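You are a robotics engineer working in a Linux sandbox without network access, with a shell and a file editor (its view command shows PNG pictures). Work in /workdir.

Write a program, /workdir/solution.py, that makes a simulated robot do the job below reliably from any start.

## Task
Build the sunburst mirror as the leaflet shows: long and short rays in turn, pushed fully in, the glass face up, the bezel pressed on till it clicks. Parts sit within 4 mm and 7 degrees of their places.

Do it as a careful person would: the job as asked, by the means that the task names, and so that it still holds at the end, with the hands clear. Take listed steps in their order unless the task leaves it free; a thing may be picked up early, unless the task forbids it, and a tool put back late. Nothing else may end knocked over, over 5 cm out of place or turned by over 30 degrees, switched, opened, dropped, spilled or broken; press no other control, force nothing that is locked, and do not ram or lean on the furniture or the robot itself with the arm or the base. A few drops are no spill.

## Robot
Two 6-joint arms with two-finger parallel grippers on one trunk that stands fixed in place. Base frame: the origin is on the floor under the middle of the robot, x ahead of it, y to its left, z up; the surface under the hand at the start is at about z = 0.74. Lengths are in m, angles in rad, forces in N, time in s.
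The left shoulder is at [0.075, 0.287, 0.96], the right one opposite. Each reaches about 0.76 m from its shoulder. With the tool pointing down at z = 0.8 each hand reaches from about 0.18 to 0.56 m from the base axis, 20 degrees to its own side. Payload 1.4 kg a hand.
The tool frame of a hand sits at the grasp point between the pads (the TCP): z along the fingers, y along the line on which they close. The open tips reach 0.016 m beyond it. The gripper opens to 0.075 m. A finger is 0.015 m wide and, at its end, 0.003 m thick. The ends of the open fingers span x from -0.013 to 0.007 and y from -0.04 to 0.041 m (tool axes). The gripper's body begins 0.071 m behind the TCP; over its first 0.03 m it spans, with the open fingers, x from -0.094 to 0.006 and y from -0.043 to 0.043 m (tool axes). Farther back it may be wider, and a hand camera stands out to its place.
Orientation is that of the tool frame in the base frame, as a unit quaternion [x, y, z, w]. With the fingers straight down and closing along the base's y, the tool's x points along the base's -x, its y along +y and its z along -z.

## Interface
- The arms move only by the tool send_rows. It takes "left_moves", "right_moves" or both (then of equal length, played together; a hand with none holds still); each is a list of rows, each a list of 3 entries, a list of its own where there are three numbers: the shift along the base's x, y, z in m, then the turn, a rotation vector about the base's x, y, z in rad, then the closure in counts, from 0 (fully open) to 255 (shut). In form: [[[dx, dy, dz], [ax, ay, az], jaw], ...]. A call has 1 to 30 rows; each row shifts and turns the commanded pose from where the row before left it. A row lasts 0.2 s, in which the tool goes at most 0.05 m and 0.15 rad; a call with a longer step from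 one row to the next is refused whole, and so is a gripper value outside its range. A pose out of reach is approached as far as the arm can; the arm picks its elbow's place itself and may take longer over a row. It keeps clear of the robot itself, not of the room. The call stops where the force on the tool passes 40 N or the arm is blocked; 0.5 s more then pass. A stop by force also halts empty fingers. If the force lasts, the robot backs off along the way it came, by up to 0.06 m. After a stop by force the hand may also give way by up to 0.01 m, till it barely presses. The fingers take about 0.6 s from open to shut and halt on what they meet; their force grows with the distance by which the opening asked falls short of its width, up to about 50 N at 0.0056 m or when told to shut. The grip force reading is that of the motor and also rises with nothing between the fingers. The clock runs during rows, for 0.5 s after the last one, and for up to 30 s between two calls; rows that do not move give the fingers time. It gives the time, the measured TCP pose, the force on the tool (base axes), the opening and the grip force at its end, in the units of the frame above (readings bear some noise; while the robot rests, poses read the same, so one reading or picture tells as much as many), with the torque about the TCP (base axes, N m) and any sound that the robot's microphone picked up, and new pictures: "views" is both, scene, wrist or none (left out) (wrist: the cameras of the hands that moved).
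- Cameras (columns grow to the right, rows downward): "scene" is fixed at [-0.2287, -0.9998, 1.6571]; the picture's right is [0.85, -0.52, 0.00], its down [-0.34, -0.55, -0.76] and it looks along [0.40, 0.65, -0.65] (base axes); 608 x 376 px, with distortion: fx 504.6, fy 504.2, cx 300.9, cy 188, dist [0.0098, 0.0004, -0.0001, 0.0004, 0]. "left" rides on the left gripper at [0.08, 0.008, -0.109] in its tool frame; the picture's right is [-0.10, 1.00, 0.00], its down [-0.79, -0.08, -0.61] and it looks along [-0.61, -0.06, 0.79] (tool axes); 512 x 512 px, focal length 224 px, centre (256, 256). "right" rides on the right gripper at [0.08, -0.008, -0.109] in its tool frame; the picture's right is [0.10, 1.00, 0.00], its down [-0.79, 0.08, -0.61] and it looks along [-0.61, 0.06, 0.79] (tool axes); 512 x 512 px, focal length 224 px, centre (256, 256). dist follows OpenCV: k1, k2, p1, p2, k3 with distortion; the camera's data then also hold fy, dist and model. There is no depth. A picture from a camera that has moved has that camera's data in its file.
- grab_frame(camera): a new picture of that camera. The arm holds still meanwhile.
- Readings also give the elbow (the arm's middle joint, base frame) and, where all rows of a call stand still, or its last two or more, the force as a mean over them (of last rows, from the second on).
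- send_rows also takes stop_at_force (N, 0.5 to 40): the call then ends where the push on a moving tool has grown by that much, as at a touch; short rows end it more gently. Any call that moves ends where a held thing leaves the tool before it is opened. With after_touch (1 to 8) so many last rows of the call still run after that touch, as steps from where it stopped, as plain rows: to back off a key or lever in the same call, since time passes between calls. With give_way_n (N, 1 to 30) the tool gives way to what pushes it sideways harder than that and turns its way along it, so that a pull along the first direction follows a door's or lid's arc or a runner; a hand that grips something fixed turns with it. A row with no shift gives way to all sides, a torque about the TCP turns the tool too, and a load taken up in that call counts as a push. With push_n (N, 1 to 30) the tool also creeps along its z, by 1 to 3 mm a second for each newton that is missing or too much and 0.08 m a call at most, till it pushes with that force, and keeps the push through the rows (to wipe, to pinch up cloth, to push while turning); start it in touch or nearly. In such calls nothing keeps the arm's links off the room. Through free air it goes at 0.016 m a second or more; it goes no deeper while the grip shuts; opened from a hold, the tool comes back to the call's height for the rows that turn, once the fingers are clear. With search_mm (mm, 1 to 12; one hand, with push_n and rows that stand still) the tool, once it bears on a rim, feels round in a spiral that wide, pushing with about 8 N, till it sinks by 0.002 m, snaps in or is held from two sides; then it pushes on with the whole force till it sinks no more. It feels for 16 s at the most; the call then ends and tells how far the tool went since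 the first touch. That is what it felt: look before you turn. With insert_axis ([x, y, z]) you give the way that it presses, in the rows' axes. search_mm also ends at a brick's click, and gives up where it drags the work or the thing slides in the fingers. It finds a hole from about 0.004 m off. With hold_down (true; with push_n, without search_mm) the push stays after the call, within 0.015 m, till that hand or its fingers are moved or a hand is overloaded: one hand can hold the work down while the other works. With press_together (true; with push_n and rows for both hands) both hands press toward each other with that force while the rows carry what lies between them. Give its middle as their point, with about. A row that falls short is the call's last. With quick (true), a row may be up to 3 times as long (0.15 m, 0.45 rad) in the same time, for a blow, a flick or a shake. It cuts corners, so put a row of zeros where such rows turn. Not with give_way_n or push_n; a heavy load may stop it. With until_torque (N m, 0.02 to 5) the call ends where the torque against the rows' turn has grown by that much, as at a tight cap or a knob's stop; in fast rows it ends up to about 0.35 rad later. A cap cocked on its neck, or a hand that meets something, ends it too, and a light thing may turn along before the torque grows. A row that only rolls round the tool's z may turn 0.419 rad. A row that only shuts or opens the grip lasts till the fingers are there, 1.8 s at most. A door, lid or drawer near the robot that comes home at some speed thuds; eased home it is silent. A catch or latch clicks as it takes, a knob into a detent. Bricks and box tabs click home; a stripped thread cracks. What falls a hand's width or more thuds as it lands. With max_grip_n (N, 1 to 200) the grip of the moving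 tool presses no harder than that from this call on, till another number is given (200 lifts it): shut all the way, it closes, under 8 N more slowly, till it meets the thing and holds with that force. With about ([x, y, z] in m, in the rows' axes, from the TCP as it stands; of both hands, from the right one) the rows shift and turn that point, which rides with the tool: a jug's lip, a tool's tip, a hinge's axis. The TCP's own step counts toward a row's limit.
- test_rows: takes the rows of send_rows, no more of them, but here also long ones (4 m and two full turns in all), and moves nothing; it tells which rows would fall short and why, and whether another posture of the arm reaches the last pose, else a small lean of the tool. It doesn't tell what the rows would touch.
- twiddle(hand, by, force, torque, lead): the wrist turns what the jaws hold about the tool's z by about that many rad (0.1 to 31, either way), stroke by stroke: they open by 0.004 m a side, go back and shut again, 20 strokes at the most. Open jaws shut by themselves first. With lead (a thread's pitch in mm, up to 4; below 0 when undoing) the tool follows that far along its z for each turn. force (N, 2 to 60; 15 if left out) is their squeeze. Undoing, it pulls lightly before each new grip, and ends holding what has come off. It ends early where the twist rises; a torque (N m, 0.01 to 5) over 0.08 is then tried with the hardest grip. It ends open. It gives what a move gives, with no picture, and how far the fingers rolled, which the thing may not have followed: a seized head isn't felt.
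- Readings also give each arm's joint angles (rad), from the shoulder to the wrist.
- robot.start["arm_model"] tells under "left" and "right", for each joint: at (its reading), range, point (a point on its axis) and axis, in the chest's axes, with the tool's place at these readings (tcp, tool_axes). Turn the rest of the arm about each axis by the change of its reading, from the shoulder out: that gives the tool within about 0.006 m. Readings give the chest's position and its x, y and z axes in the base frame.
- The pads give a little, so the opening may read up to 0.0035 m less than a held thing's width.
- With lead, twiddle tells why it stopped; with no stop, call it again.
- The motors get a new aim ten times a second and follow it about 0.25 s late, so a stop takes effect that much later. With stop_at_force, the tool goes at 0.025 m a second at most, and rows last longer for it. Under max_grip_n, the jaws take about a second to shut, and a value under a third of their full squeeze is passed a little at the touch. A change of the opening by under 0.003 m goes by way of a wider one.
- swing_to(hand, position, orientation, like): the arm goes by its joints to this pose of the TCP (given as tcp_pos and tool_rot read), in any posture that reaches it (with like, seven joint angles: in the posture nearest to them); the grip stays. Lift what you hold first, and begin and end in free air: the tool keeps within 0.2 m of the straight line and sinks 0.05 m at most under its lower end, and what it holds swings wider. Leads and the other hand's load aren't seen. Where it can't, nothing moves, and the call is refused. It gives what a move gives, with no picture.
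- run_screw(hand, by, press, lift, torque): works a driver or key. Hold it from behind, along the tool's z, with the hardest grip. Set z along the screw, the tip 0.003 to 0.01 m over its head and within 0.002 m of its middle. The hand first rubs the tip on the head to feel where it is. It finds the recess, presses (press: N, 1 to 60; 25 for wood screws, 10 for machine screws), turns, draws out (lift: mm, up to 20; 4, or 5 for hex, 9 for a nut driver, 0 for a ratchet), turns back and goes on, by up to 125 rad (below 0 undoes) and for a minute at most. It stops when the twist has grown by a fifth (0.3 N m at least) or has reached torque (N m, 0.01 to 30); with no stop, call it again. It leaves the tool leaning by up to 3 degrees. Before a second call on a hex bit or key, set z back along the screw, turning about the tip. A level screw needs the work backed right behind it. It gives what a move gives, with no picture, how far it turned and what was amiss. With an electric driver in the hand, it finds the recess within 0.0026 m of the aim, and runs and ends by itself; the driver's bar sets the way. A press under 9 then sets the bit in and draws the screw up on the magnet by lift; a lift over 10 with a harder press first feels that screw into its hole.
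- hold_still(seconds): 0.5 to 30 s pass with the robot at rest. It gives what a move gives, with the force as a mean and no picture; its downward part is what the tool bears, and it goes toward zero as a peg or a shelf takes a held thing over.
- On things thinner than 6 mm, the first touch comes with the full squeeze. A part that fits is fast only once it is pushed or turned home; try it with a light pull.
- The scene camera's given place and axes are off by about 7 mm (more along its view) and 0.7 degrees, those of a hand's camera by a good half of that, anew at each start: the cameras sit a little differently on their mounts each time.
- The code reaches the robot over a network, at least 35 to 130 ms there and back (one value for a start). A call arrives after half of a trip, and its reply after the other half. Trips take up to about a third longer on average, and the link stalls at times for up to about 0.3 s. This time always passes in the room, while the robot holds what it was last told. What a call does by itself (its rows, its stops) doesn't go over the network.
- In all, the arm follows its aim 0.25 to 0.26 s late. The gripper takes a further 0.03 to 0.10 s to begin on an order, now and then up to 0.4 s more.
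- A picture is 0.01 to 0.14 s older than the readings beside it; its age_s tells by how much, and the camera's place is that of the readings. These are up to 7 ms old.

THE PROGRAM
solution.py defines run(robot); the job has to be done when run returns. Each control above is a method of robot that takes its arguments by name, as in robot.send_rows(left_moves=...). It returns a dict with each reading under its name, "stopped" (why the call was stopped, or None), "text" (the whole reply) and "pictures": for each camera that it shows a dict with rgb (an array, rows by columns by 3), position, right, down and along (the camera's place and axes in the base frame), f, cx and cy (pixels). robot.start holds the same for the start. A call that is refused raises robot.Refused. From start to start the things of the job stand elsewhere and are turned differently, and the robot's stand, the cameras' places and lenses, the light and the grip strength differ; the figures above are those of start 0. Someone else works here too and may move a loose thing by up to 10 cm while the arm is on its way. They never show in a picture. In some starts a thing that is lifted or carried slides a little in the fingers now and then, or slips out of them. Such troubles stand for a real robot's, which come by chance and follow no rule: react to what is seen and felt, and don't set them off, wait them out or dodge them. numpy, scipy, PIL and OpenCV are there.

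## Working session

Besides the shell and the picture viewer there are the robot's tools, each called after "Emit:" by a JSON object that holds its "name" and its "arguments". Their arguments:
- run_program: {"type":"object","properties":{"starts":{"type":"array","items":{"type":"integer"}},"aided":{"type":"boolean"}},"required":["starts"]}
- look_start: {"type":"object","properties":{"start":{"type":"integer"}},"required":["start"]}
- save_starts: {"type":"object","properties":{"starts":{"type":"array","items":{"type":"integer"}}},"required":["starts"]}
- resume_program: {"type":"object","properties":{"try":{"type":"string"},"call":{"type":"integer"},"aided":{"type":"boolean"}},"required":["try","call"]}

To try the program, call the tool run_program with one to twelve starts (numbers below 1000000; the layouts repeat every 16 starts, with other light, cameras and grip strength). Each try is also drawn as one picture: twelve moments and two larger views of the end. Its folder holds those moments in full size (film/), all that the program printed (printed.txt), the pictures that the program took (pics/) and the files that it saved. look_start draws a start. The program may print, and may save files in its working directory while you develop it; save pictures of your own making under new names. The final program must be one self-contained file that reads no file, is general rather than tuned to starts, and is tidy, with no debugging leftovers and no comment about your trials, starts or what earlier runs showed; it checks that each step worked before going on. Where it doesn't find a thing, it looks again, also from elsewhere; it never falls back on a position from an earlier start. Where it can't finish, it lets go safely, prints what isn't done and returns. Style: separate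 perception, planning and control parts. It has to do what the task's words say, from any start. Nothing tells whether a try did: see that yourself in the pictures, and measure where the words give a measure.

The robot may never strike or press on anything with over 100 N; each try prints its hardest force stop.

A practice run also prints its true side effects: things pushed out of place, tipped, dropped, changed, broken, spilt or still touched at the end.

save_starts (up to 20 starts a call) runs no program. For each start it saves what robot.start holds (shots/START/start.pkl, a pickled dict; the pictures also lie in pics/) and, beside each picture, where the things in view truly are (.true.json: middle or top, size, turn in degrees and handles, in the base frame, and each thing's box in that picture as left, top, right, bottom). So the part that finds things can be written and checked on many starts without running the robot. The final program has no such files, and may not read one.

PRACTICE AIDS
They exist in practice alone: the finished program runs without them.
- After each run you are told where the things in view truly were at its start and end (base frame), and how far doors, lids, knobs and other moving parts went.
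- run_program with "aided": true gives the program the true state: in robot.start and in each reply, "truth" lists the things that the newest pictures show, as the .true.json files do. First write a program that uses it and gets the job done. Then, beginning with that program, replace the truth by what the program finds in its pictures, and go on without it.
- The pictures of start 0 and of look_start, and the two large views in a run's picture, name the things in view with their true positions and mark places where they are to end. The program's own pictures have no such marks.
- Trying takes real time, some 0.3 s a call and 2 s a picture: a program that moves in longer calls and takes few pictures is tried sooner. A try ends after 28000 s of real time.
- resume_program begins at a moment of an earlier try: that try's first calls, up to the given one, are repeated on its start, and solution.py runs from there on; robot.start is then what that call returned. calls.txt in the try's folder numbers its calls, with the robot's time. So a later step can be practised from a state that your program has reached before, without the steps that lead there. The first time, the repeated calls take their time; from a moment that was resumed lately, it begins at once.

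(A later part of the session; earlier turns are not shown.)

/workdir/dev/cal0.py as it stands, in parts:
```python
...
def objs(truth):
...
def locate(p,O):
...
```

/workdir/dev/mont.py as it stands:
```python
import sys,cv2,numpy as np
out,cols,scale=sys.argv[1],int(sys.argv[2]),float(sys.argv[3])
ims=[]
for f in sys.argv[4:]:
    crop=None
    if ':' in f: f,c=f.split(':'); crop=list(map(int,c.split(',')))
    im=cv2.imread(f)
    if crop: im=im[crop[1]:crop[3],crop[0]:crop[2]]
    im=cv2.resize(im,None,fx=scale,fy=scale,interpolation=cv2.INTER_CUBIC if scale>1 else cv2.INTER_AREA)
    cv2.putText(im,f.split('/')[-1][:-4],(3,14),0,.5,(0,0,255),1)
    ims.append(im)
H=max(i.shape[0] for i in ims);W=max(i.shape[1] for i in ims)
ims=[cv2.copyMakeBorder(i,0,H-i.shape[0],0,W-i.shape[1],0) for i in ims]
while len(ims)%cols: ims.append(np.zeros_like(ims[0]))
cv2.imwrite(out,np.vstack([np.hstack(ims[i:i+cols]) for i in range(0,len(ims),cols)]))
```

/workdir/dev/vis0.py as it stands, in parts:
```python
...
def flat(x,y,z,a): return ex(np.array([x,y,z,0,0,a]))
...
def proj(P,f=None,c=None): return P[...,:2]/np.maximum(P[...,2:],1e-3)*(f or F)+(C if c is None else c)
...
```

View /workdir/dev/m.jpg

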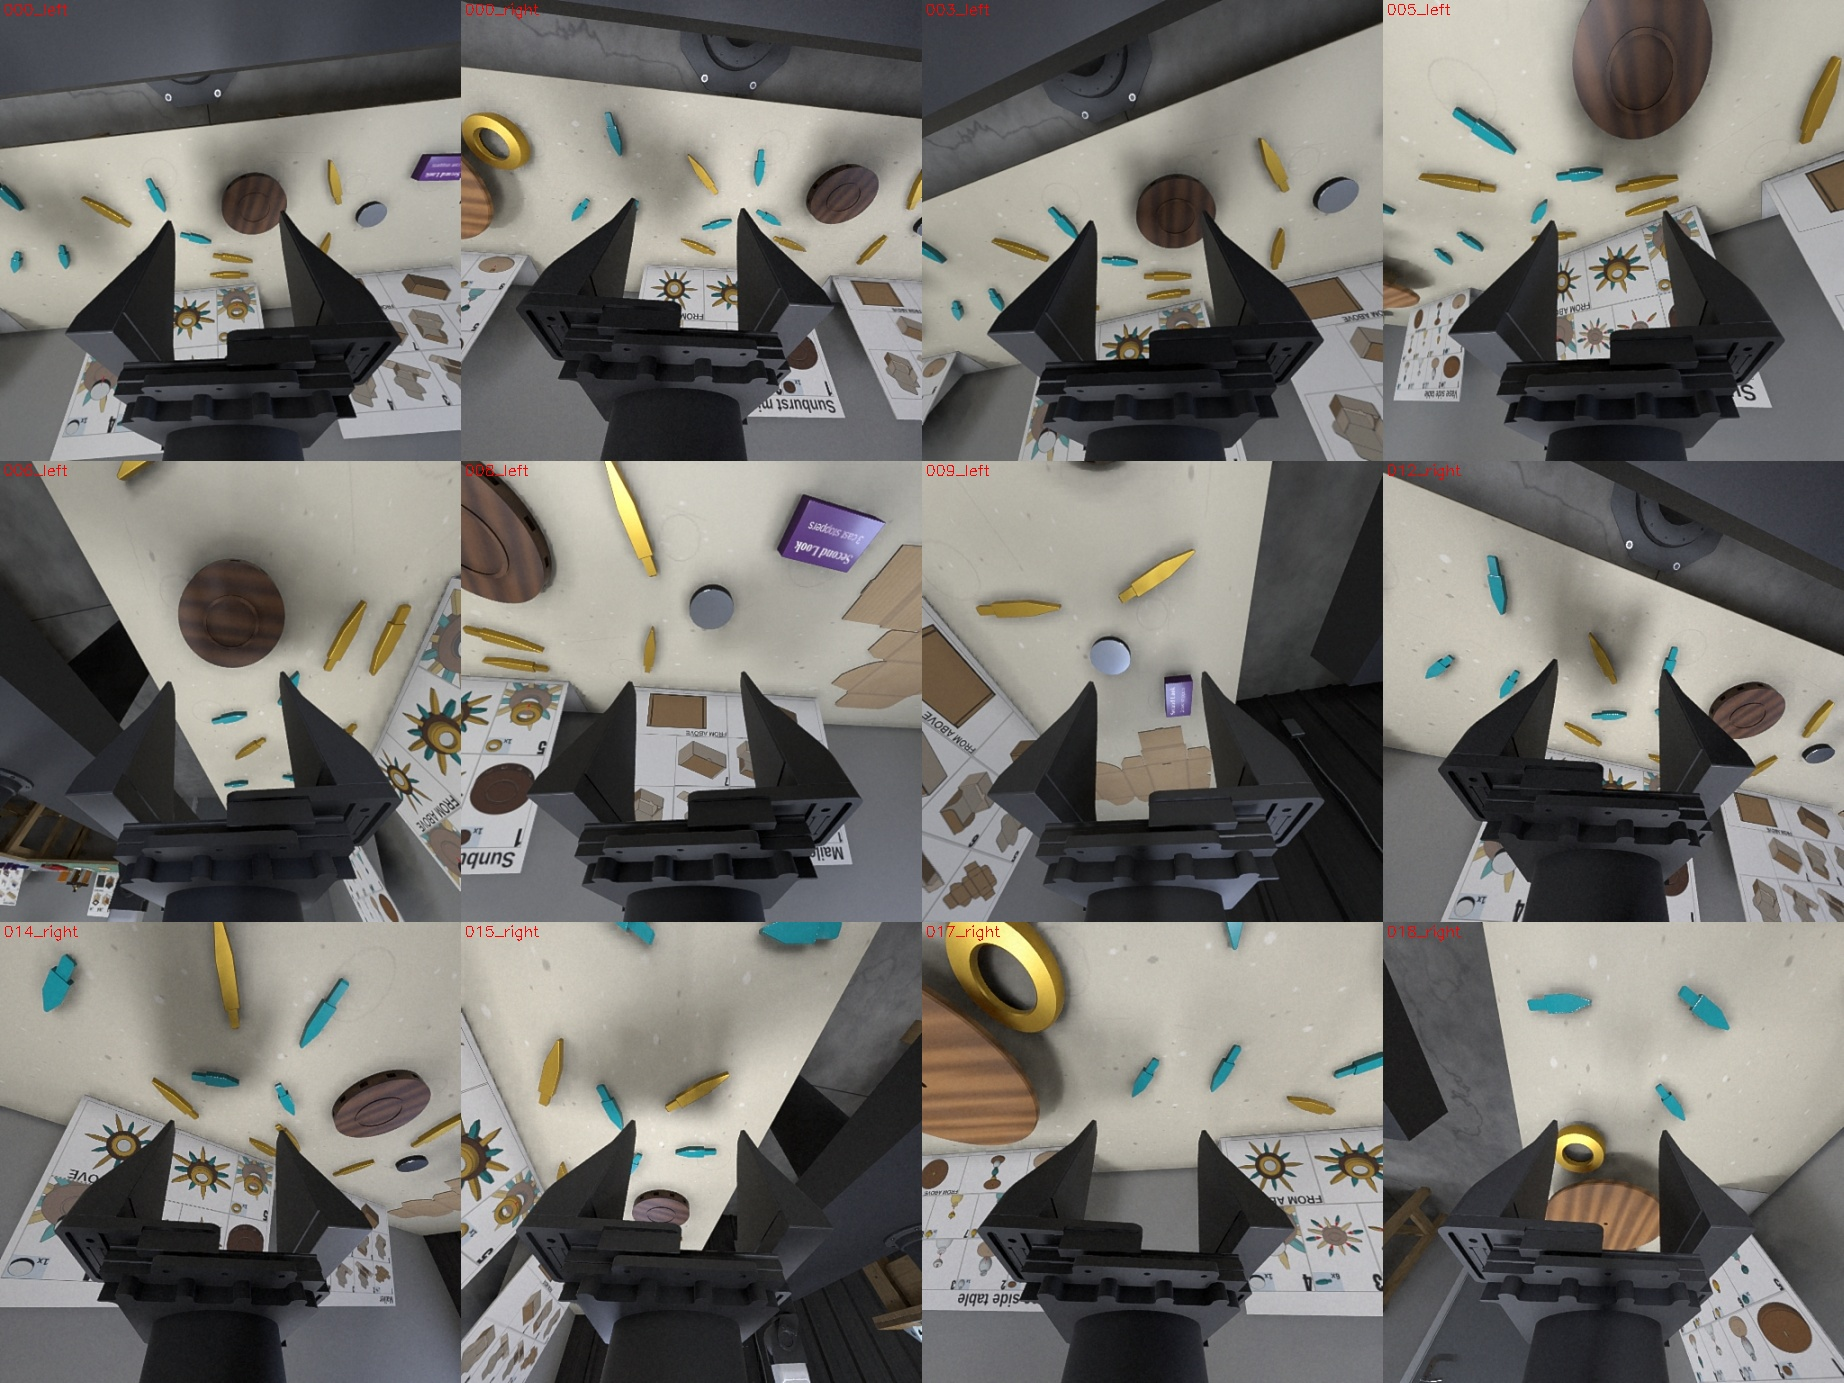

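Emit:
{"name": "run_program", "arguments": {"starts": [12,13,14,15], "aided": true}}

```text
start 12: the program ran to its end; ended at 43 s after 14 calls; force stops 0; side effects: none; picture: runs/010_start12/film.png
truly, at the start (base frame, m): mirror hub middle [0.548, 0.107, 0.752], turned 152.0 degrees; long gold ray middle [0.435, 0.271, 0.746], turned 38.0 degrees; short teal ray middle [0.407, 0.071, 0.746], turned 64.0 degrees; long gold ray middle [0.561, 0.234, 0.746], turned 20.0 degrees; short teal ray middle [0.404, -0.299, 0.746], turned 88.0 degrees; long gold ray middle [0.436, 0.411, 0.746], turned -71.0 degrees; short teal ray middle [0.343, 0.091, 0.746], turned 86.0 degrees; long gold ray middle [0.492, 0.564, 0.746], turned 79.0 degrees; short teal ray middle [0.655, -0.201, 0.746], turned 85.0 degrees; long gold ray middle [0.571, 0.362, 0.746], turned 143.0 degrees; short teal ray middle [0.48, -0.099, 0.746], turned -82.0 degrees; long gold ray middle [0.393, 0.554, 0.746], turned 48.0 degrees; short teal ray middle [0.576, -0.029, 0.746], turned -171.0 degrees; round mirror middle [0.565, 0.528, 0.747], turned -150.0 degrees; gold bezel middle [0.506, -0.235, 0.752], turned 0.0 degrees; oak table top middle [0.45, -0.5, 0.796], turned -90.0 degrees
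truly, at the end (base frame, m): mirror hub middle [0.548, 0.107, 0.752], turned 152.0 degrees; long gold ray middle [0.435, 0.271, 0.746], turned 38.0 degrees; short teal ray middle [0.407, 0.071, 0.746], turned 64.0 degrees; long gold ray middle [0.561, 0.234, 0.746], turned 20.0 degrees; short teal ray middle [0.404, -0.299, 0.746], turned 88.0 degrees; long gold ray middle [0.436, 0.411, 0.746], turned -71.0 degrees; long gold ray middle [0.492, 0.564, 0.746], turned 79.0 degrees; short teal ray middle [0.655, -0.201, 0.746], turned 85.0 degrees; long gold ray middle [0.571, 0.362, 0.746], turned 143.0 degrees; short teal ray middle [0.48, -0.099, 0.746], turned -82.0 degrees; long gold ray middle [0.393, 0.554, 0.746], turned 48.0 degrees; short teal ray middle [0.576, -0.029, 0.746], turned -171.0 degrees; round mirror middle [0.565, 0.528, 0.747], turned -150.0 degrees; gold bezel middle [0.506, -0.235, 0.752], turned 0.0 degrees; oak table top middle [0.45, -0.5, 0.796], turned -90.0 degrees; stopper pack middle [0.385, 0.66, 0.75], turned -95.0 degrees

start 13: the program ran to its end; ended at 44 s after 14 calls; force stops 0; side effects: none; picture: runs/010_start13/film.png
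truly, at the start (base frame, m): mirror hub middle [0.518, 0.034, 0.752], turned -177.0 degrees; long gold ray middle [0.577, 0.438, 0.746], turned 34.0 degrees; short teal ray middle [0.433, -0.154, 0.746], turned -90.0 degrees; long gold ray middle [0.477, 0.443, 0.746], turned 87.0 degrees; short teal ray middle [0.336, -0.145, 0.746], turned -97.0 degrees; long gold ray middle [0.576, 0.25, 0.746], turned 134.0 degrees; short teal ray middle [0.357, -0.278, 0.746], turned -174.0 degrees; long gold ray middle [0.347, 0.356, 0.746], turned -160.0 degrees; short teal ray middle [0.56, -0.171, 0.746], turned -118.0 degrees; long gold ray middle [0.503, 0.16, 0.746], turned 158.0 degrees; short teal ray middle [0.429, -0.424, 0.746], turned 158.0 degrees; long gold ray middle [0.352, 0.053, 0.746], turned -37.0 degrees; short teal ray middle [0.399, -0.034, 0.746], turned -133.0 degrees; round mirror middle [0.491, 0.326, 0.747], turned -90.0 degrees; gold bezel middle [0.6, -0.445, 0.752], turned -161.0 degrees; leaflet middle [0.72, -0.012, 0.887], turned -88.0 degrees
truly, at the end (base frame, m): mirror hub middle [0.518, 0.034, 0.752], turned -177.0 degrees; long gold ray middle [0.577, 0.438, 0.746], turned 34.0 degrees; short teal ray middle [0.433, -0.154, 0.746], turned -90.0 degrees; long gold ray middle [0.477, 0.443, 0.746], turned 87.0 degrees; short teal ray middle [0.336, -0.145, 0.746], turned -97.0 degrees; long gold ray middle [0.576, 0.25, 0.746], turned 134.0 degrees; short teal ray middle [0.357, -0.278, 0.746], turned -174.0 degrees; long gold ray middle [0.347, 0.356, 0.746], turned -160.0 degrees; short teal ray middle [0.56, -0.171, 0.746], turned -118.0 degrees; long gold ray middle [0.503, 0.16, 0.746], turned 158.0 degrees; short teal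 ray middle [0.429, -0.424, 0.746], turned 158.0 degrees; long gold ray middle [0.352, 0.053, 0.746], turned -37.0 degrees; short teal ray middle [0.399, -0.034, 0.746], turned -133.0 degrees; round mirror middle [0.491, 0.326, 0.747], turned -90.0 degrees; gold bezel middle [0.6, -0.445, 0.752], turned -161.0 degrees; stopper pack middle [0.385, 0.51, 0.75], turned -95.0 degrees
truly, parts that move: brown mailer right inner wall turns from 90 (shut) to 0 (open) degrees: -0 at the start, -0 to -0 on the way, -0 at the end

start 14: the program ran to its end; ended at 41 s after 14 calls; force stops 0; side effects: none; picture: runs/010_start14/film.png
truly, at the start (base frame, m): mirror hub middle [0.479, -0.146, 0.752], turned 179.0 degrees; long gold ray middle [0.306, 0.248, 0.746], turned -119.0 degrees; short teal ray middle [0.309, -0.348, 0.746], turned -10.0 degrees; long gold ray middle [0.234, 0.325, 0.746], turned -107.0 degrees; short teal ray middle [0.46, -0.28, 0.746], turned 135.0 degrees; long gold ray middle [0.398, 0.479, 0.746], turned -15.0 degrees; short teal ray middle [0.343, -0.196, 0.746], turned 27.0 degrees; long gold ray middle [0.332, 0.029, 0.746], turned 157.0 degrees; short teal ray middle [0.577, -0.31, 0.746], turned 64.0 degrees; long gold ray middle [0.45, 0.025, 0.746], turned -43.0 degrees; short teal ray middle [0.448, -0.417, 0.746], turned 29.0 degrees; long gold ray middle [0.465, 0.129, 0.746], turned 145.0 degrees; short teal ray middle [0.245, -0.436, 0.746], turned -21.0 degrees; round mirror middle [0.371, 0.371, 0.747], turned 127.0 degrees; gold bezel middle [0.337, -0.07, 0.752], turned -99.0 degrees; stopper pack middle [0.285, 0.51, 0.75], turned -95.0 degrees
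truly, at the end (base frame, m): mirror hub middle [0.479, -0.146, 0.752], turned 179.0 degrees; long gold ray middle [0.306, 0.248, 0.746], turned -119.0 degrees; short teal ray middle [0.309, -0.348, 0.746], turned -10.0 degrees; long gold ray middle [0.234, 0.325, 0.746], turned -107.0 degrees; short teal ray middle [0.46, -0.28, 0.746], turned 135.0 degrees; long gold ray middle [0.398, 0.479, 0.746], turned -15.0 degrees; short teal ray middle [0.343, -0.196, 0.746], turned 27.0 degrees; long gold ray middle [0.332, 0.029, 0.746], turned 157.0 degrees; short teal ray middle [0.577, -0.31, 0.746], turned 64.0 degrees; long gold ray middle [0.45, 0.025, 0.746], turned -43.0 degrees; short teal ray middle [0.448, -0.417, 0.746], turned 29.0 degrees; long gold ray middle [0.465, 0.129, 0.746], turned 145.0 degrees; short teal ray middle [0.245, -0.436, 0.746], turned -21.0 degrees; round mirror middle [0.371, 0.371, 0.747], turned 127.0 degrees; gold bezel middle [0.337, -0.07, 0.752], turned -99.0 degrees; stopper pack middle [0.285, 0.51, 0.75], turned -95.0 degrees
truly, parts that move: brown mailer right inner wall turns from 90 (shut) to 0 (open) degrees: -0 at the start, -0 to -0 on the way, -0 at the end

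start 15: the program ran to its end; ended at 44 s after 14 calls; force stops 0; side effects: none; picture: runs/010_start15/film.png
truly, at the start (base frame, m): mirror hub middle [0.503, 0.073, 0.752], turned -73.0 degrees; long gold ray middle [0.395, 0.387, 0.746], turned -123.0 degrees; short teal ray middle [0.366, -0.26, 0.746], turned -178.0 degrees; long gold ray middle [0.347, 0.276, 0.746], turned 31.0 degrees; short teal ray middle [0.419, -0.177, 0.746], turned 138.0 degrees; long gold ray middle [0.457, 0.528, 0.746], turned -166.0 degrees; short teal ray middle [0.557, -0.073, 0.746], turned 43.0 degrees; long gold ray middle [0.633, 0.229, 0.746], turned -96.0 degrees; short teal ray middle [0.335, -0.107, 0.746], turned 85.0 degrees; long gold ray middle [0.436, 0.19, 0.746], turned -2.0 degrees; short teal ray middle [0.338, 0.096, 0.746], turned 153.0 degrees; long gold ray middle [0.626, 0.108, 0.746], turned -113.0 degrees; short teal ray middle [0.482, -0.362, 0.746], turned 173.0 degrees; round mirror middle [0.543, 0.422, 0.747], turned 81.0 degrees; gold bezel middle [0.52, -0.211, 0.752], turned -84.0 degrees; leaflet middle [0.733, 0.099, 0.887], turned -90.0 degrees
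truly, at the end (base frame, m): mirror hub middle [0.503, 0.073, 0.752], turned -73.0 degrees; long gold ray middle [0.395, 0.387, 0.746], turned -123.0 degrees; short teal ray middle [0.366, -0.26, 0.746], turned -178.0 degrees; long gold ray middle [0.347, 0.276, 0.746], turned 31.0 degrees; short teal ray middle [0.419, -0.177, 0.746], turned 138.0 degrees; long gold ray middle [0.457, 0.528, 0.746], turned -166.0 degrees; long gold ray middle [0.633, 0.229, 0.746], turned -96.0 degrees; short teal ray middle [0.335, -0.107, 0.746], turned 85.0 degrees; long gold ray middle [0.436, 0.19, 0.746], turned -2.0 degrees; short teal ray middle [0.338, 0.096, 0.746], turned 153.0 degrees; long gold ray middle [0.626, 0.108, 0.746], turned -113.0 degrees; short teal ray middle [0.482, -0.362, 0.746], turned 173.0 degrees; round mirror middle [0.543, 0.422, 0.747], turned 81.0 degrees; gold bezel middle [0.52, -0.211, 0.752], turned -84.0 degrees; oak table top middle [0.45, -0.55, 0.796], turned -90.0 degrees; stopper pack middle [0.385, 0.61, 0.75], turned -95.0 degrees
```

```bash
cd /workdir; python3 dev/mont.py dev/m.jpg 4 0.9 $(for s in 1 2 3 4 5 6 7 8 9 10 11 12 13 14 15; do ls runs/0{09,10}_start$s/pics/*_left.png 2>/dev/null| sed -n 3p; done)
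```

```text
(no output)
```

View /workdir/dev/m.jpg

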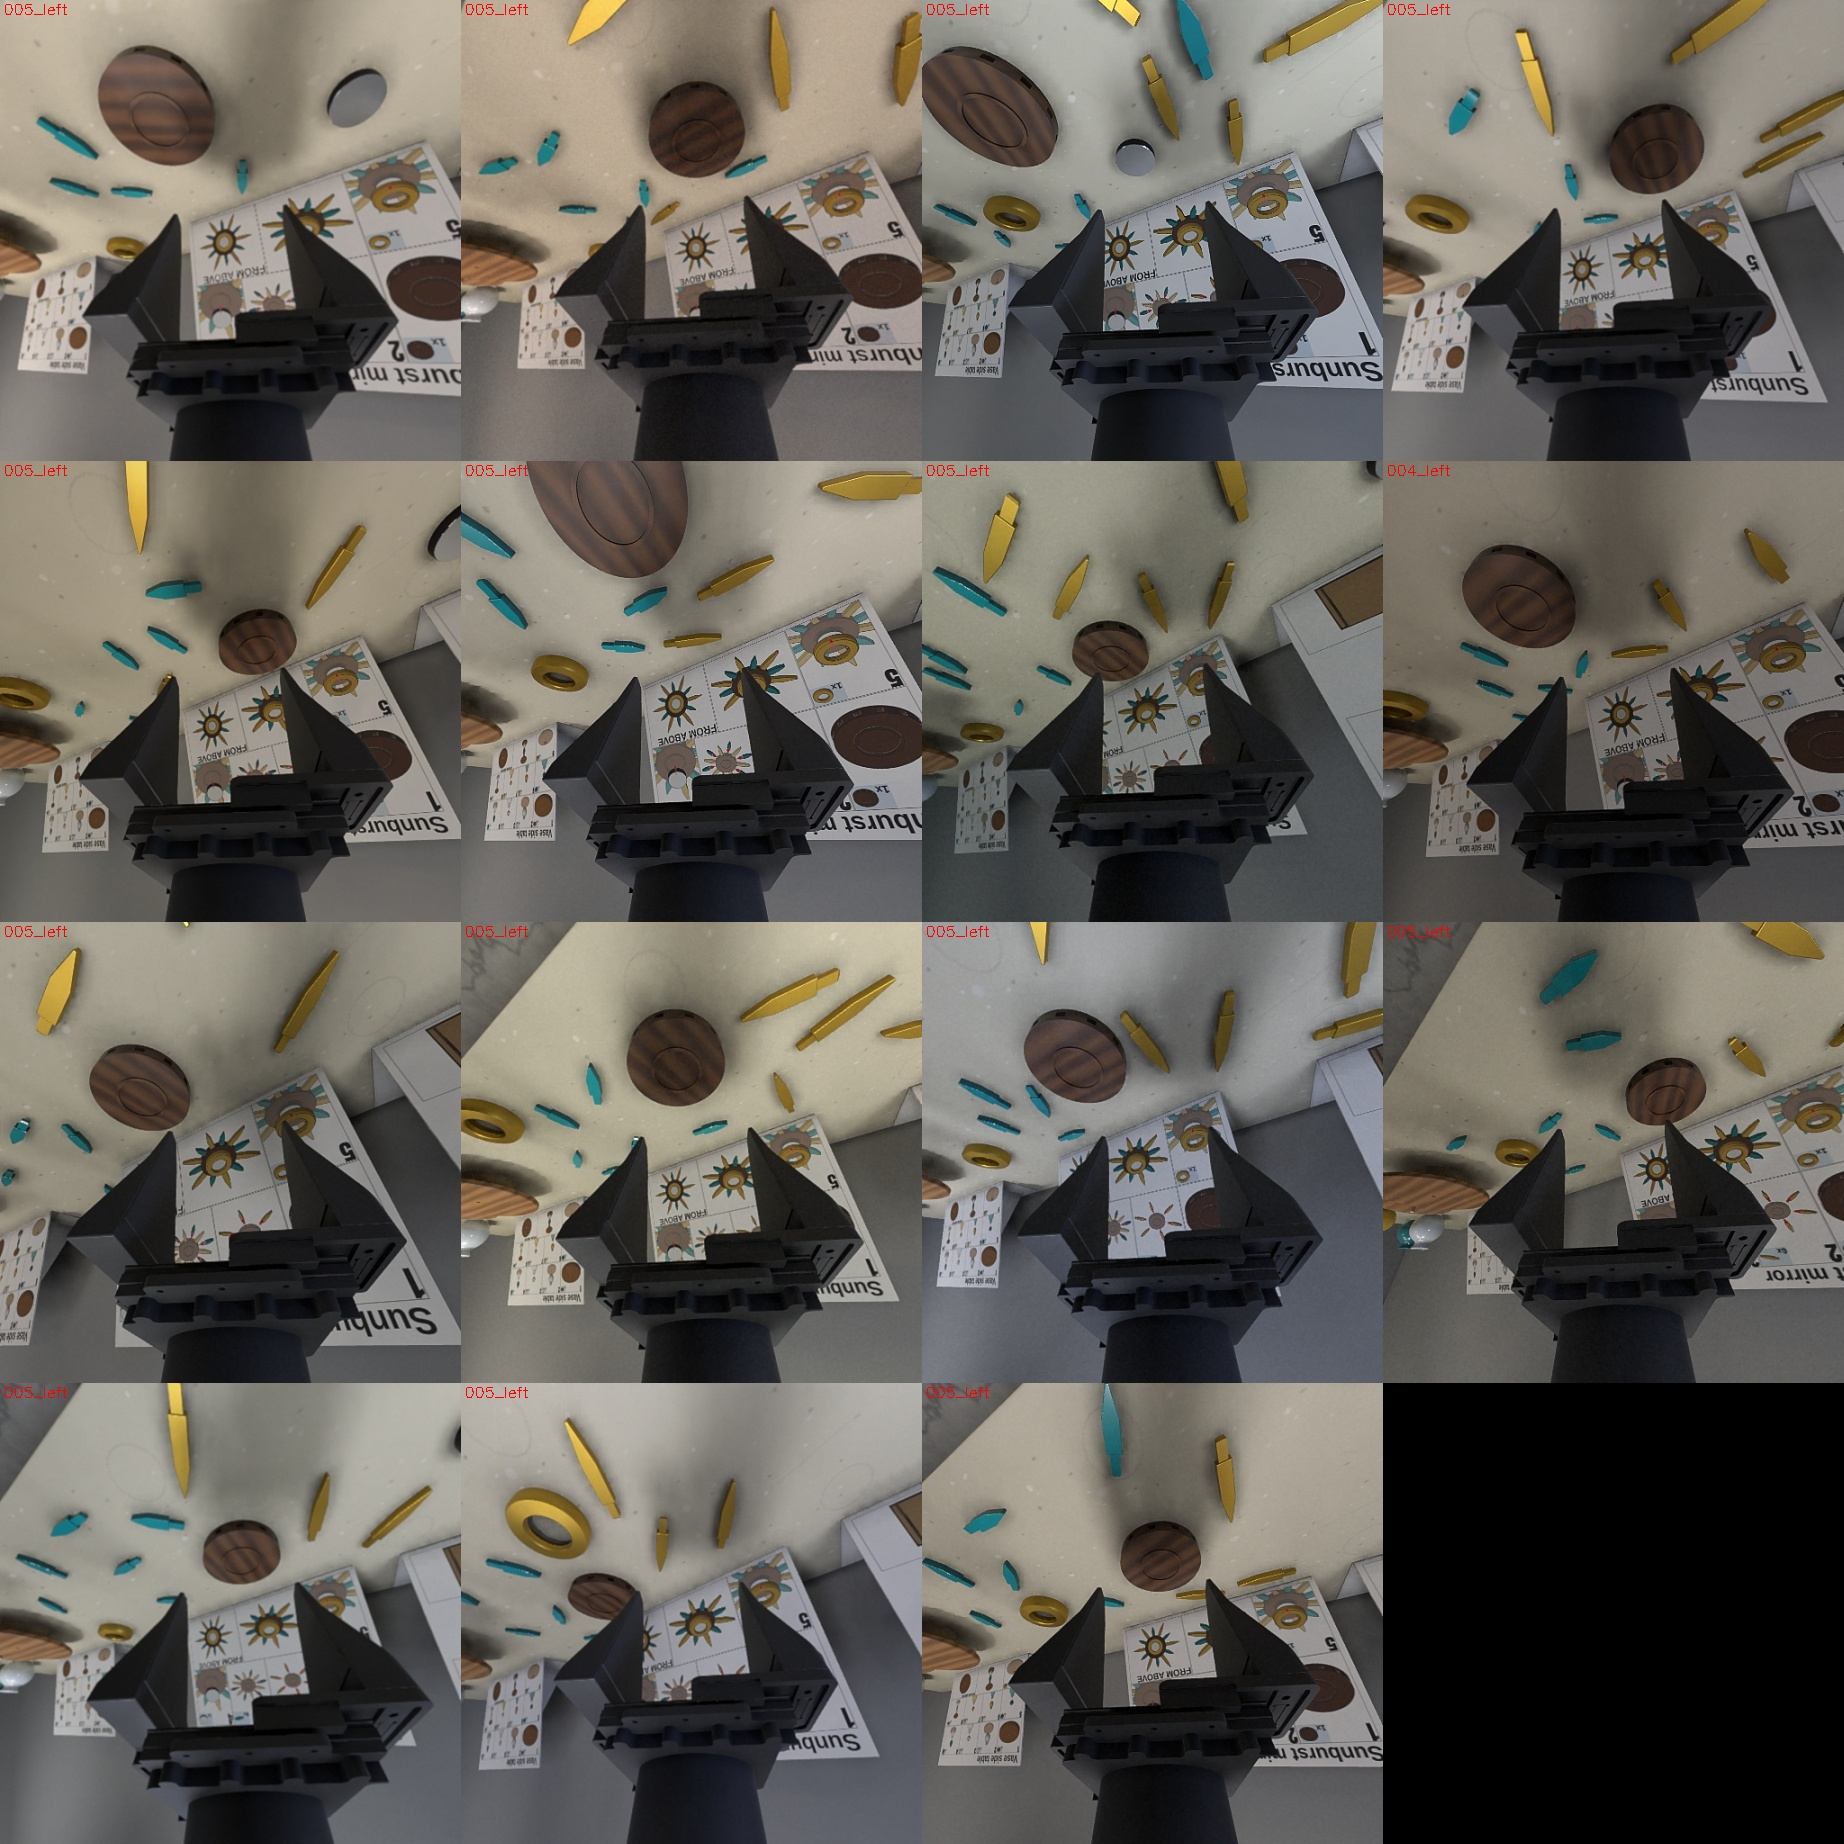

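```bash
cd /workdir; python3 - <<'E'
import pickle
for f in ['runs/003_start0','runs/005_start0']:
    L=pickle.load(open(f+'/log.pkl','rb'))
    print(f,[(i,t,round(r['left_grip_width']*1e3)) for i,(t,c,r) in enumerate(L) if r.get('pictures')])
E
ls runs/005_start0/pics | grep png | tr '\n' ' '; python3 dev/mont.py dev/m.jpg 5 0.7 $(ls runs/005_start0/pics/*.png | tail -n +4 | head -20)
```

```text
runs/003_start0 [(0, 'start', 75), (2, 'leaf', 75), (3, 'leaf', 75), (4, 'leaf', 75), (5, 'leaf', 75), (6, 'leaf', 75), (8, 'bezel', 75), (9, 'bezel', 75), (11, 'teal', 75), (14, 'gold', 75), (16, 'hub', 75), (18, 'hub', 75), (19, 'hub', 75), (21, 'mirror', 75), (22, 'mirror', 75)]
runs/005_start0 [(0, 'start', 75), (3, 'side', 75), (4, 'side', 75), (6, 'cal', 75), (7, 'cal', 75), (8, 'cal', 75), (9, 'cal', 75), (10, 'cal', 75), (11, 'cal', 75), (12, 'cal', 75), (13, 'cal', 75), (14, 'cal', 75), (15, 'cal', 75), (16, 'cal', 75), (17, 'cal', 75), (18, 'cal', 75), (20, 'cal', 75), (21, 'cal', 75), (22, 'cal', 75), (23, 'cal', 75), (24, 'cal', 75), (25, 'cal', 75), (26, 'cal', 75), (27, 'cal', 75), (28, 'cal', 75), (29, 'cal', 75), (30, 'cal', 75), (31, 'cal', 75), (35, 'hand', 75), (37, 'hand', 75), (39, 'hand', 75), (40, 'own', 75), (41, 'own', 75)]
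000_left.png 000_right.png 000_scene.png 003_left.png 005_left.png 007_left.png 009_left.png 010_left.png 012_left.png 014_left.png 015_left.png 016_left.png 018_left.png 019_left.png 020_left.png 022_left.png 023_left.png 024_left.png 027_right.png 028_right.png 030_right.png 031_right.png 032_right.png 033_right.png 035_right.png 036_right.png 037_right.png 039_right.png 040_right.png 041_right.png 047_left.png 049_left.png 052_left.png 053_right.png 054_right.png 
```

View /workdir/dev/m.jpg

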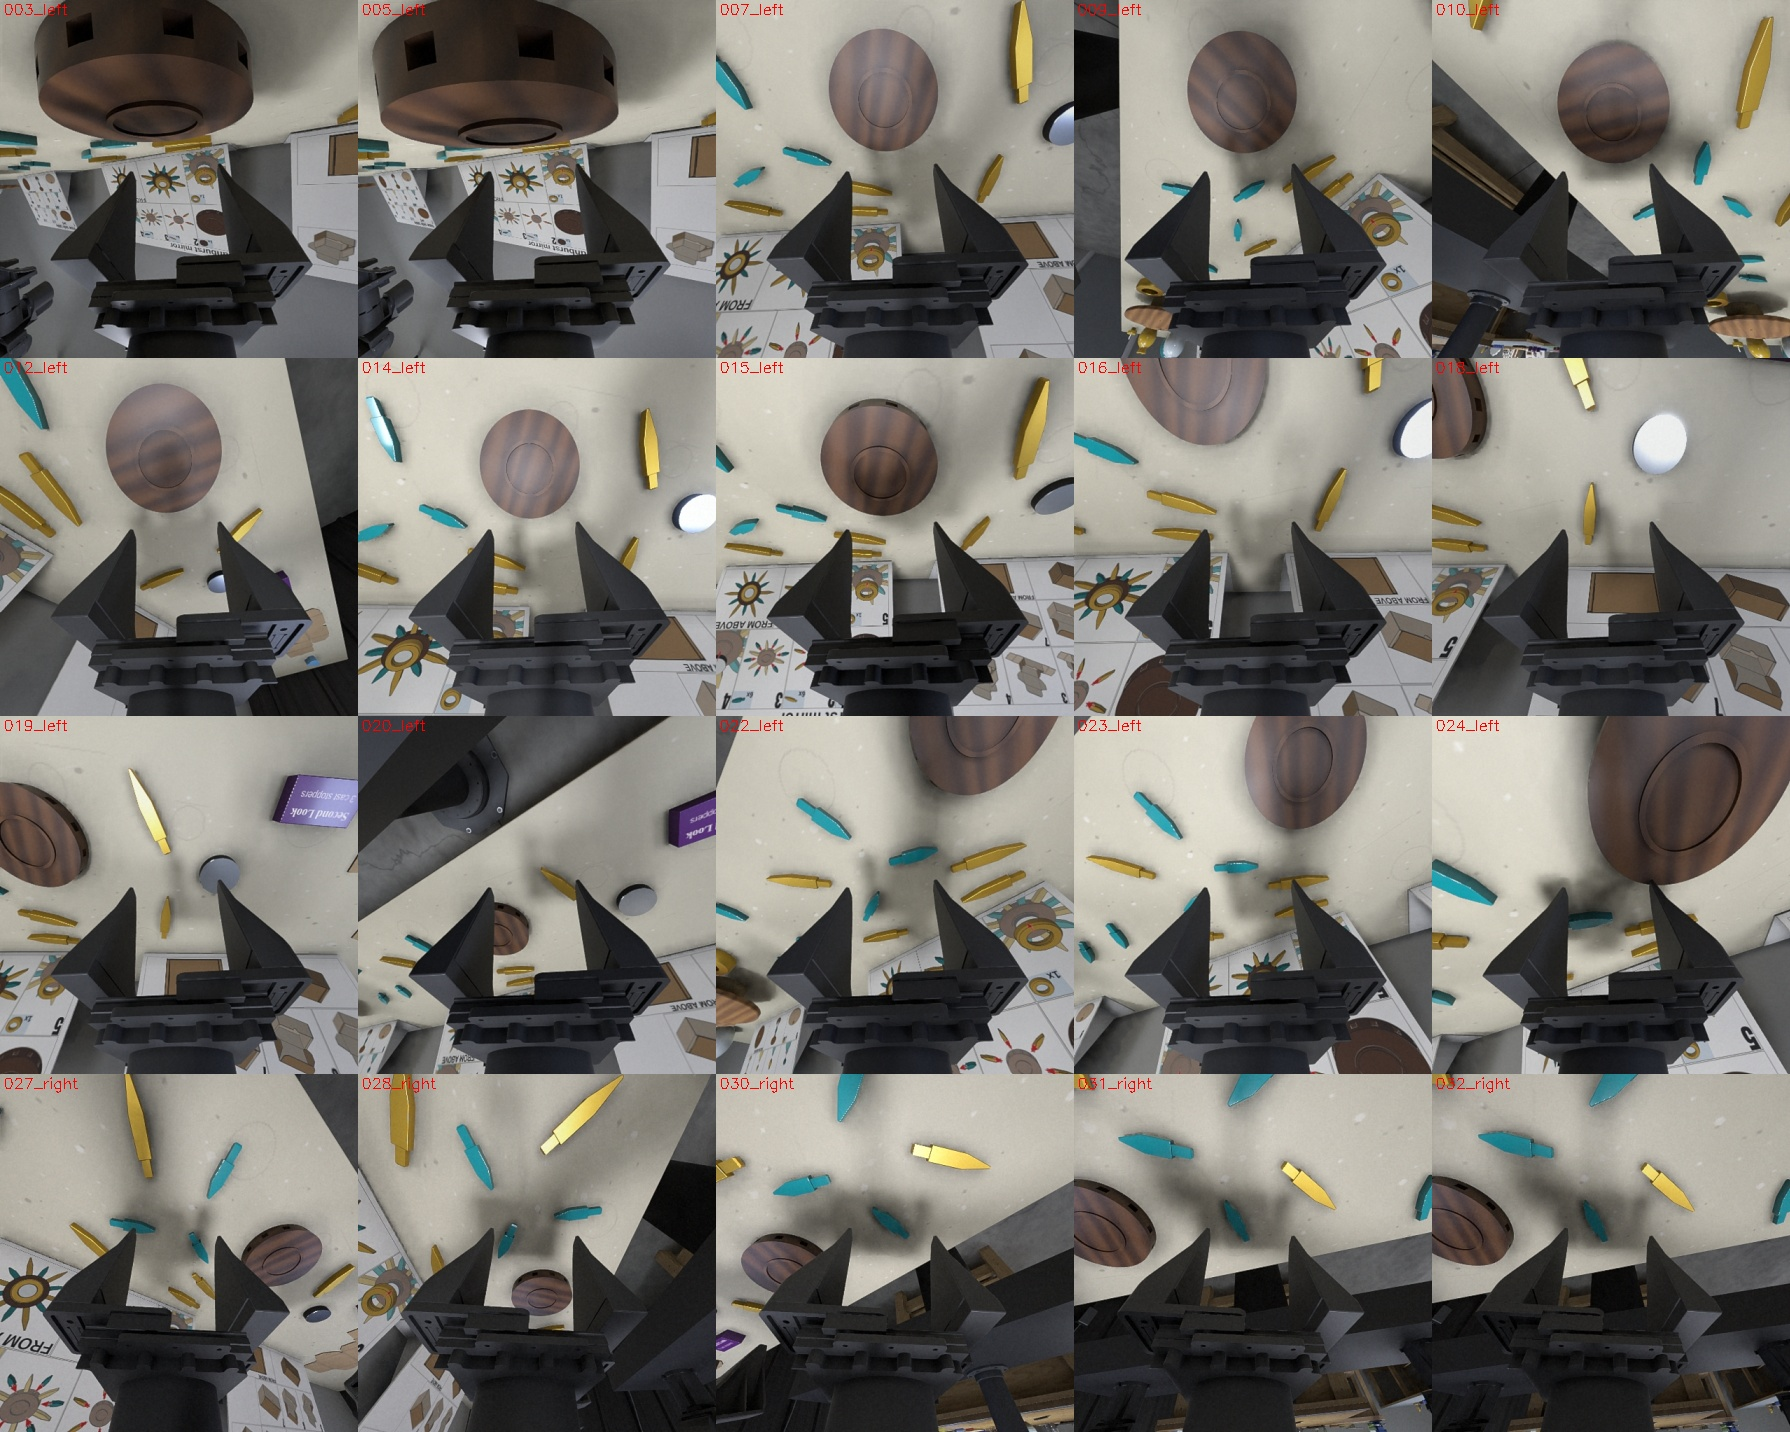

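```bash
cd /workdir; cat > dev/st0.py <<'E'
import pickle,sys,glob,time
sys.path.insert(0,'/workdir/dev')
from vis0 import *
import cal0
def load(s):
    f=glob.glob(f'/workdir/runs/0[01][09]_start{s}/survey.pkl')[0]
    st,log=pickle.load(open(f,'rb'))
    T=[]
    for r in [st]+[r for _,r in log]:
        for t in r['truth']:
            if 'centre' in t and not any(o['name']==t['name'] and np.allclose(o['centre'],t['centre'],atol=.003) for o in T):T.append(t)
    return st,log,T
def white(rgb):
    a=rgb[:230:2,::2].reshape(-1,3).astype(np.float32)+2
    a=a[a[:,1]>np.percentile(a[:,1],50)]
    return np.median(a,0)
if __name__=='__main__':
    out={}
    for s in range(16):
        st,log,T=load(s);O=cal0.objs(T)
        W={'left':[],'right':[]};res=[]
        for h,r in [('left',st),('right',st)]+log:
            p=dict(r['pictures'][h]);w=white(p['rgb']);W[h].append(w)
            if r is st: w=white([r for hh,r in log if hh==h][2]['pictures'][h]['rgb'])
            p['rgb']=np.clip(p['rgb']/w*[195,192,172],0,255).astype(np.uint8)
            q=cal0.locate(p,O);res.append((h,q[0],len(q[1]),q[2]) if q else (h,None,0,0))
        out[s]=res
        print(s,' | '.join(' '.join('%.2f/%d/%.2f'%(w[0]/w[1],w[1],w[2]/w[1]) for w in W[h][1:]) for h in W))
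    pickle.dump(out,open('dev/truecams.pkl','wb'))
    print([t for t in T if 'ray' not in t['name']])
E
python3 dev/st0.py
```

```text
0 1.01/164/0.95 1.01/201/0.93 1.02/175/0.94 1.02/192/0.94 1.01/180/0.94 | 1.02/186/0.94 1.02/177/0.94 1.02/191/0.95 1.02/190/0.93 1.03/195/0.94
1 1.06/176/0.89 1.06/176/0.89 1.06/165/0.90 1.06/187/0.90 1.06/179/0.90 | 1.03/176/0.89 1.04/171/0.89 1.04/167/0.89 1.04/172/0.88 1.04/195/0.89
2 1.10/176/0.88 1.10/169/0.88 1.10/184/0.89 1.11/171/0.88 1.10/180/0.88 | 1.07/163/0.89 1.07/162/0.90 1.06/156/0.89 1.07/147/0.89 1.07/150/0.89
3 0.99/177/0.97 0.99/170/0.96 0.99/162/0.97 0.99/181/0.98 0.99/194/0.97 | 1.04/147/0.92 1.04/158/0.92 1.04/143/0.92 1.04/144/0.92 1.04/149/0.91
4 1.04/141/0.94 1.04/161/0.93 1.04/140/0.94 1.04/170/0.94 1.04/150/0.94 | 0.99/141/0.96 0.99/145/0.97 0.99/146/0.97 1.00/156/0.94 0.99/139/0.95
5 1.07/129/0.86 1.07/151/0.87 1.07/134/0.87 1.06/144/0.87 1.06/159/0.87 | 1.06/146/0.84 1.06/139/0.86 1.06/143/0.85 1.06/141/0.84 1.06/141/0.84
6 1.05/170/0.93 1.03/164/0.92 1.03/174/0.93 1.04/191/0.92 1.04/197/0.93 | 1.02/184/0.90 1.02/188/0.90 1.02/198/0.89 1.02/191/0.89 1.02/177/0.88
7 1.01/164/0.91 1.01/148/0.91 1.01/153/0.91 1.01/169/0.91 1.01/173/0.91 | 1.02/161/0.88 1.02/150/0.90 1.01/134/0.89 1.01/151/0.89 1.01/157/0.89Traceback (most recent call last):
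  File "/workdir/dev/st0.py", line 20, in <module>
    st,log,T=load(s);O=cal0.objs(T)
                       ~~~~~~~~~^^^
  File "/workdir/dev/cal0.py", line 8, in objs
    x,y,z=t['centre'];a=np.radians(t['yaw'])
                                   ~^^^^^^^
KeyError: 'yaw'
```

```bash
cd /workdir; sed -i "s/if 'centre' in t and not/if 'centre' in t and 'yaw' in t and not/" dev/st0.py; python3 dev/st0.py | tail -9 | cut -c1-900; cat > dev/st1.py <<'E'
from st0 import *
import matplotlib; matplotlib.use('Agg'); import matplotlib.pyplot as plt
cams=pickle.load(open('dev/truecams.pkl','rb'))
D={k:[] for k in('gold','teal','hub','mirror','bezel','table','finger','leaf')}
for s in range(16):
    st,log,T=load(s);O=cal0.objs(T)
    for t in T:
        if t['name']=='round mirror':O.append(('mirror',cyl(.029,0.013,.014),flat(*t['centre'][:2],.74,0)))
    for (h,r),(_,Tc,n,e) in zip(log,cams[s][2:]):
        if n<4:continue
        rgb=r['pictures'][h]['rgb'];a=(cv2.GaussianBlur(rgb.astype(np.float32),(0,0),.6)+4)/(white(rgb)+2)
        allm=np.zeros((512,512),np.uint8)
        for k,S,M in O:
            P=ap(np.linalg.inv(Tc)@M,S[0])
            if P[:,2].min()<.03:continue
            m=np.zeros((512,512),np.uint8);cv2.fillConvexPoly(m,cv2.convexHull(proj(P).astype(np.int32)),1);allm|=m
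            m=cv2.erode(m,np.ones((5,5)));m[225:]=0
            D[k].append(a[m>0][::3])
        m=np.zeros((512,512),np.uint8);x0=np.mean([M[0,3] for k,S,M in O])
        G=np.array([(x,y,.74) for x in np.linspace(x0-.1,x0+.1,20) for y in np.linspace(-.3,.4,70)]);P=ap(np.linalg.inv(Tc),G);u=proj(P[P[:,2]>.03]).astype(int);u=u[(u>=0).all(1)&(u[:,0]<512)&(u[:,1]<225)]
        allm=cv2.dilate(allm,np.ones((41,41)));u=u[allm[u[:,1],u[:,0]]==0];D['table'].append(a[u[:,1],u[:,0]])
        D['finger'].append(a[300:340:3,150:175:3].reshape(-1,3))
f,ax=plt.subplots(2,6,figsize=(20,8))
for i,k in enumerate(['gold','teal','hub','mirror','table','finger']):
    a=np.log(np.vstack(D[k]));u=a[:,0]-a[:,1];v=a[:,2]-a[:,1]
    ax[0,i].hist2d(u,v,100,[[-2.5,.8],[-2.5,.5]] if i<2 else [[-.3,.7],[-.5,.5]],norm=matplotlib.colors.LogNorm());ax[0,i].set_title(k+' r/g, b/g');ax[0,i].grid()
    ax[1,i].hist2d(a[:,1],u if k in('teal','hub') else v,100,norm=matplotlib.colors.LogNorm());ax[1,i].grid()
plt.tight_layout();plt.savefig('dev/m.png',dpi=80)
E
python3 dev/st1.py
```

```text
8 1.05/131/0.91 1.06/121/0.90 1.05/115/0.90 1.05/115/0.90 1.05/117/0.91 | 1.09/123/0.85 1.08/143/0.87 1.09/138/0.87 1.09/145/0.85 1.08/143/0.85
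9 1.03/154/0.90 1.03/155/0.89 1.03/132/0.92 1.03/151/0.92 1.03/154/0.92 | 0.99/141/0.91 0.99/152/0.92 0.99/139/0.94 0.99/143/0.92 0.99/151/0.91
10 1.02/164/0.85 1.03/180/0.87 1.04/197/0.86 1.04/220/0.87 1.04/211/0.87 | 1.06/122/0.88 1.04/154/0.90 1.04/167/0.89 1.04/169/0.88 1.04/168/0.88
11 0.99/136/1.01 0.99/155/1.00 0.99/133/1.01 0.99/144/1.02 0.99/143/1.03 | 1.05/140/0.95 1.04/147/0.97 1.04/144/0.97 1.05/151/0.93 1.06/156/0.94
12 1.07/123/0.88 1.04/138/0.88 1.04/145/0.88 1.04/156/0.89 1.04/142/0.89 | 1.06/109/0.87 1.05/141/0.89 1.05/147/0.87 1.05/141/0.88 1.05/129/0.87
13 1.02/137/0.91 1.01/169/0.95 1.01/152/0.95 1.01/182/0.95 1.01/174/0.95 | 0.97/122/0.98 0.99/162/0.97 0.99/171/0.96 0.99/181/0.96 0.99/169/0.96
14 1.02/167/0.96 1.02/170/0.96 1.02/171/0.97 1.01/173/0.98 1.01/167/0.97 | 1.05/146/0.88 1.06/153/0.90 1.06/122/0.90 1.05/137/0.88 1.05/142/0.89
15 1.07/132/0.88 1.04/165/0.92 1.05/177/0.91 1.04/179/0.92 1.05/173/0.92 | 1.00/131/0.91 1.00/183/0.92 1.01/169/0.91 1.00/186/0.91 1.01/168/0.91
[{'name': 'mirror hub', 'centre': [0.503, 0.073, 0.752], 'size': [0.128, 0.128, 0.025], 'yaw': -73.0, 'tilt': 0, 'foot_top_z': [0.74, 0.765]}, {'name': 'round mirror', 'centre': [0.543, 0.422, 0.747], 'size': [0.058, 0.058, 0.014], 'yaw': 81.0, 'tilt': 0, 'foot_top_z': [0.74, 0.754]}, {'name': 'gold bezel', 'centre': [0.52, -0.211, 0.752], 'size': [0.094, 0.094, 0.025], 'yaw': -84.0, 'tilt': 0, 'foot_top_z': [0.74, 0.765]}, {'name': 'leaflet', 'centre': [0.733, 0.099, 0.887], 'size': [0.42, 0.121, 0.295], 'yaw': -90.0, 'tilt': 0, 'foot_top_z': [0.74, 1.035]}, {'name': 'oak table top', 'centre': [0.45, -0.55, 0.796], 'size': [0.25, 0.25, 0.012], 'yaw': -90.0, 'tilt': 0, 'foot_top_z': [0.79, 0.802]}, {'name': 'stopper pack', 'centre': [0.385, 0.61, 0.75], 'size': [0.08, 0.045, 0.02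], 'yaw': -95.0, 'tilt': 0, 'foot_top_z': [0.74, 0.76]}]Traceback (most recent call last):
  File "/workdir/dev/st1.py", line 2, in <module>
    import matplotlib; matplotlib.use('Agg'); import matplotlib.pyplot as plt
    ^^^^^^^^^^^^^^^^^
ModuleNotFoundError: No module named 'matplotlib'
```

```bash
cd /workdir; python3 - <<'E'
s=open('dev/st1.py').read()
s=s.replace("import matplotlib; matplotlib.use('Agg'); import matplotlib.pyplot as plt\n","")
s=s[:s.index('f,ax=')]+'''
for k in ['gold','teal','hub','mirror','table','finger']:
    a=np.log(np.vstack(D[k]));u=a[:,0]-a[:,1];v=a[:,2]-a[:,1];q=[.2,1,5,25,50,75,95,99,99.8]
    print(k,len(a));print('  r/g',np.percentile(u,q));print('  b/g',np.percentile(v,q));print('  g  ',np.exp(np.percentile(a[:,1],q)))
'''
open('dev/st1.py','w').write(s)
E
python3 dev/st1.py; python3 dev/mont.py dev/m.jpg 4 2 $(for s in 0 5 8 11; do echo runs/009_start$s/pics/005_left.png:150,190,370,330; done; for f in $(ls runs/003_start0/pics/*.png | tail -n +9 | head -4); do echo $f:140,40,360,300; done;  for f in $(ls runs/003_start0/pics/*.png | tail -n 4); do echo $f:140,40,360,300; done)
```

```text
gold 72230
  r/g [-0.04 -0.03  0.06  0.15  0.17  0.19  0.23  0.25  0.28]
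  b/g [-1.44 -1.23 -1.03 -0.85 -0.79 -0.7  -0.53 -0.34 -0.05]
  g   [0.31 0.37 0.44 0.59 0.76 1.01 1.31 1.46 1.58]
teal 44460
  r/g [-2.05 -1.81 -1.55 -1.36 -1.13 -0.76 -0.31 -0.1  -0.03]
  b/g [-0.02  0.    0.05  0.13  0.15  0.16  0.18  0.19  0.21]
  g   [0.27 0.31 0.37 0.55 0.69 0.78 0.89 1.31 1.62]
hub 130791
  r/g [0.05 0.08 0.11 0.18 0.22 0.25 0.29 0.35 0.49]
  b/g [-0.35 -0.24 -0.18 -0.11 -0.06 -0.01  0.07  0.12  0.15]
  g   [0.05 0.12 0.2  0.29 0.36 0.42 0.52 0.57 0.63]
mirror 18802
  r/g [-0.16 -0.15 -0.13 -0.08 -0.06 -0.05 -0.04 -0.02 -0.  ]
  b/g [0.01 0.06 0.09 0.11 0.13 0.18 0.27 0.3  0.35]
  g   [0.48 0.57 0.6  0.67 0.75 0.9  1.27 1.67 1.71]
table 26704
  r/g [-0.02 -0.01 -0.01 -0.    0.    0.01  0.02  0.19  0.22]
  b/g [-1.01 -0.84 -0.03 -0.01 -0.01  0.    0.02  0.03  0.05]
  g   [0.38 0.49 0.66 0.84 0.97 1.02 1.08 1.17 1.36]
finger 15498
  r/g [-0.13 -0.1  -0.07 -0.04 -0.01  0.01  0.04  0.06  0.1 ]
  b/g [-0.09 -0.05 -0.01  0.03  0.06  0.12  0.2   0.24  0.26]
  g   [0.05 0.09 0.14 0.18 0.21 0.23 0.27 0.32 0.4 ][ WARN:0@0.042] global loadsave.cpp:275 findDecoder imread_('runs/009_start8/pics/005_left.png'): can't open/read file: check file path/integrity
Traceback (most recent call last):
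  File "/workdir/dev/mont.py", line 8, in <module>
    if crop: im=im[crop[1]:crop[3],crop[0]:crop[2]]
                ~~^^^^^^^^^^^^^^^^^^^^^^^^^^^^^^^^^
TypeError: 'NoneType' object is not subscriptable
```

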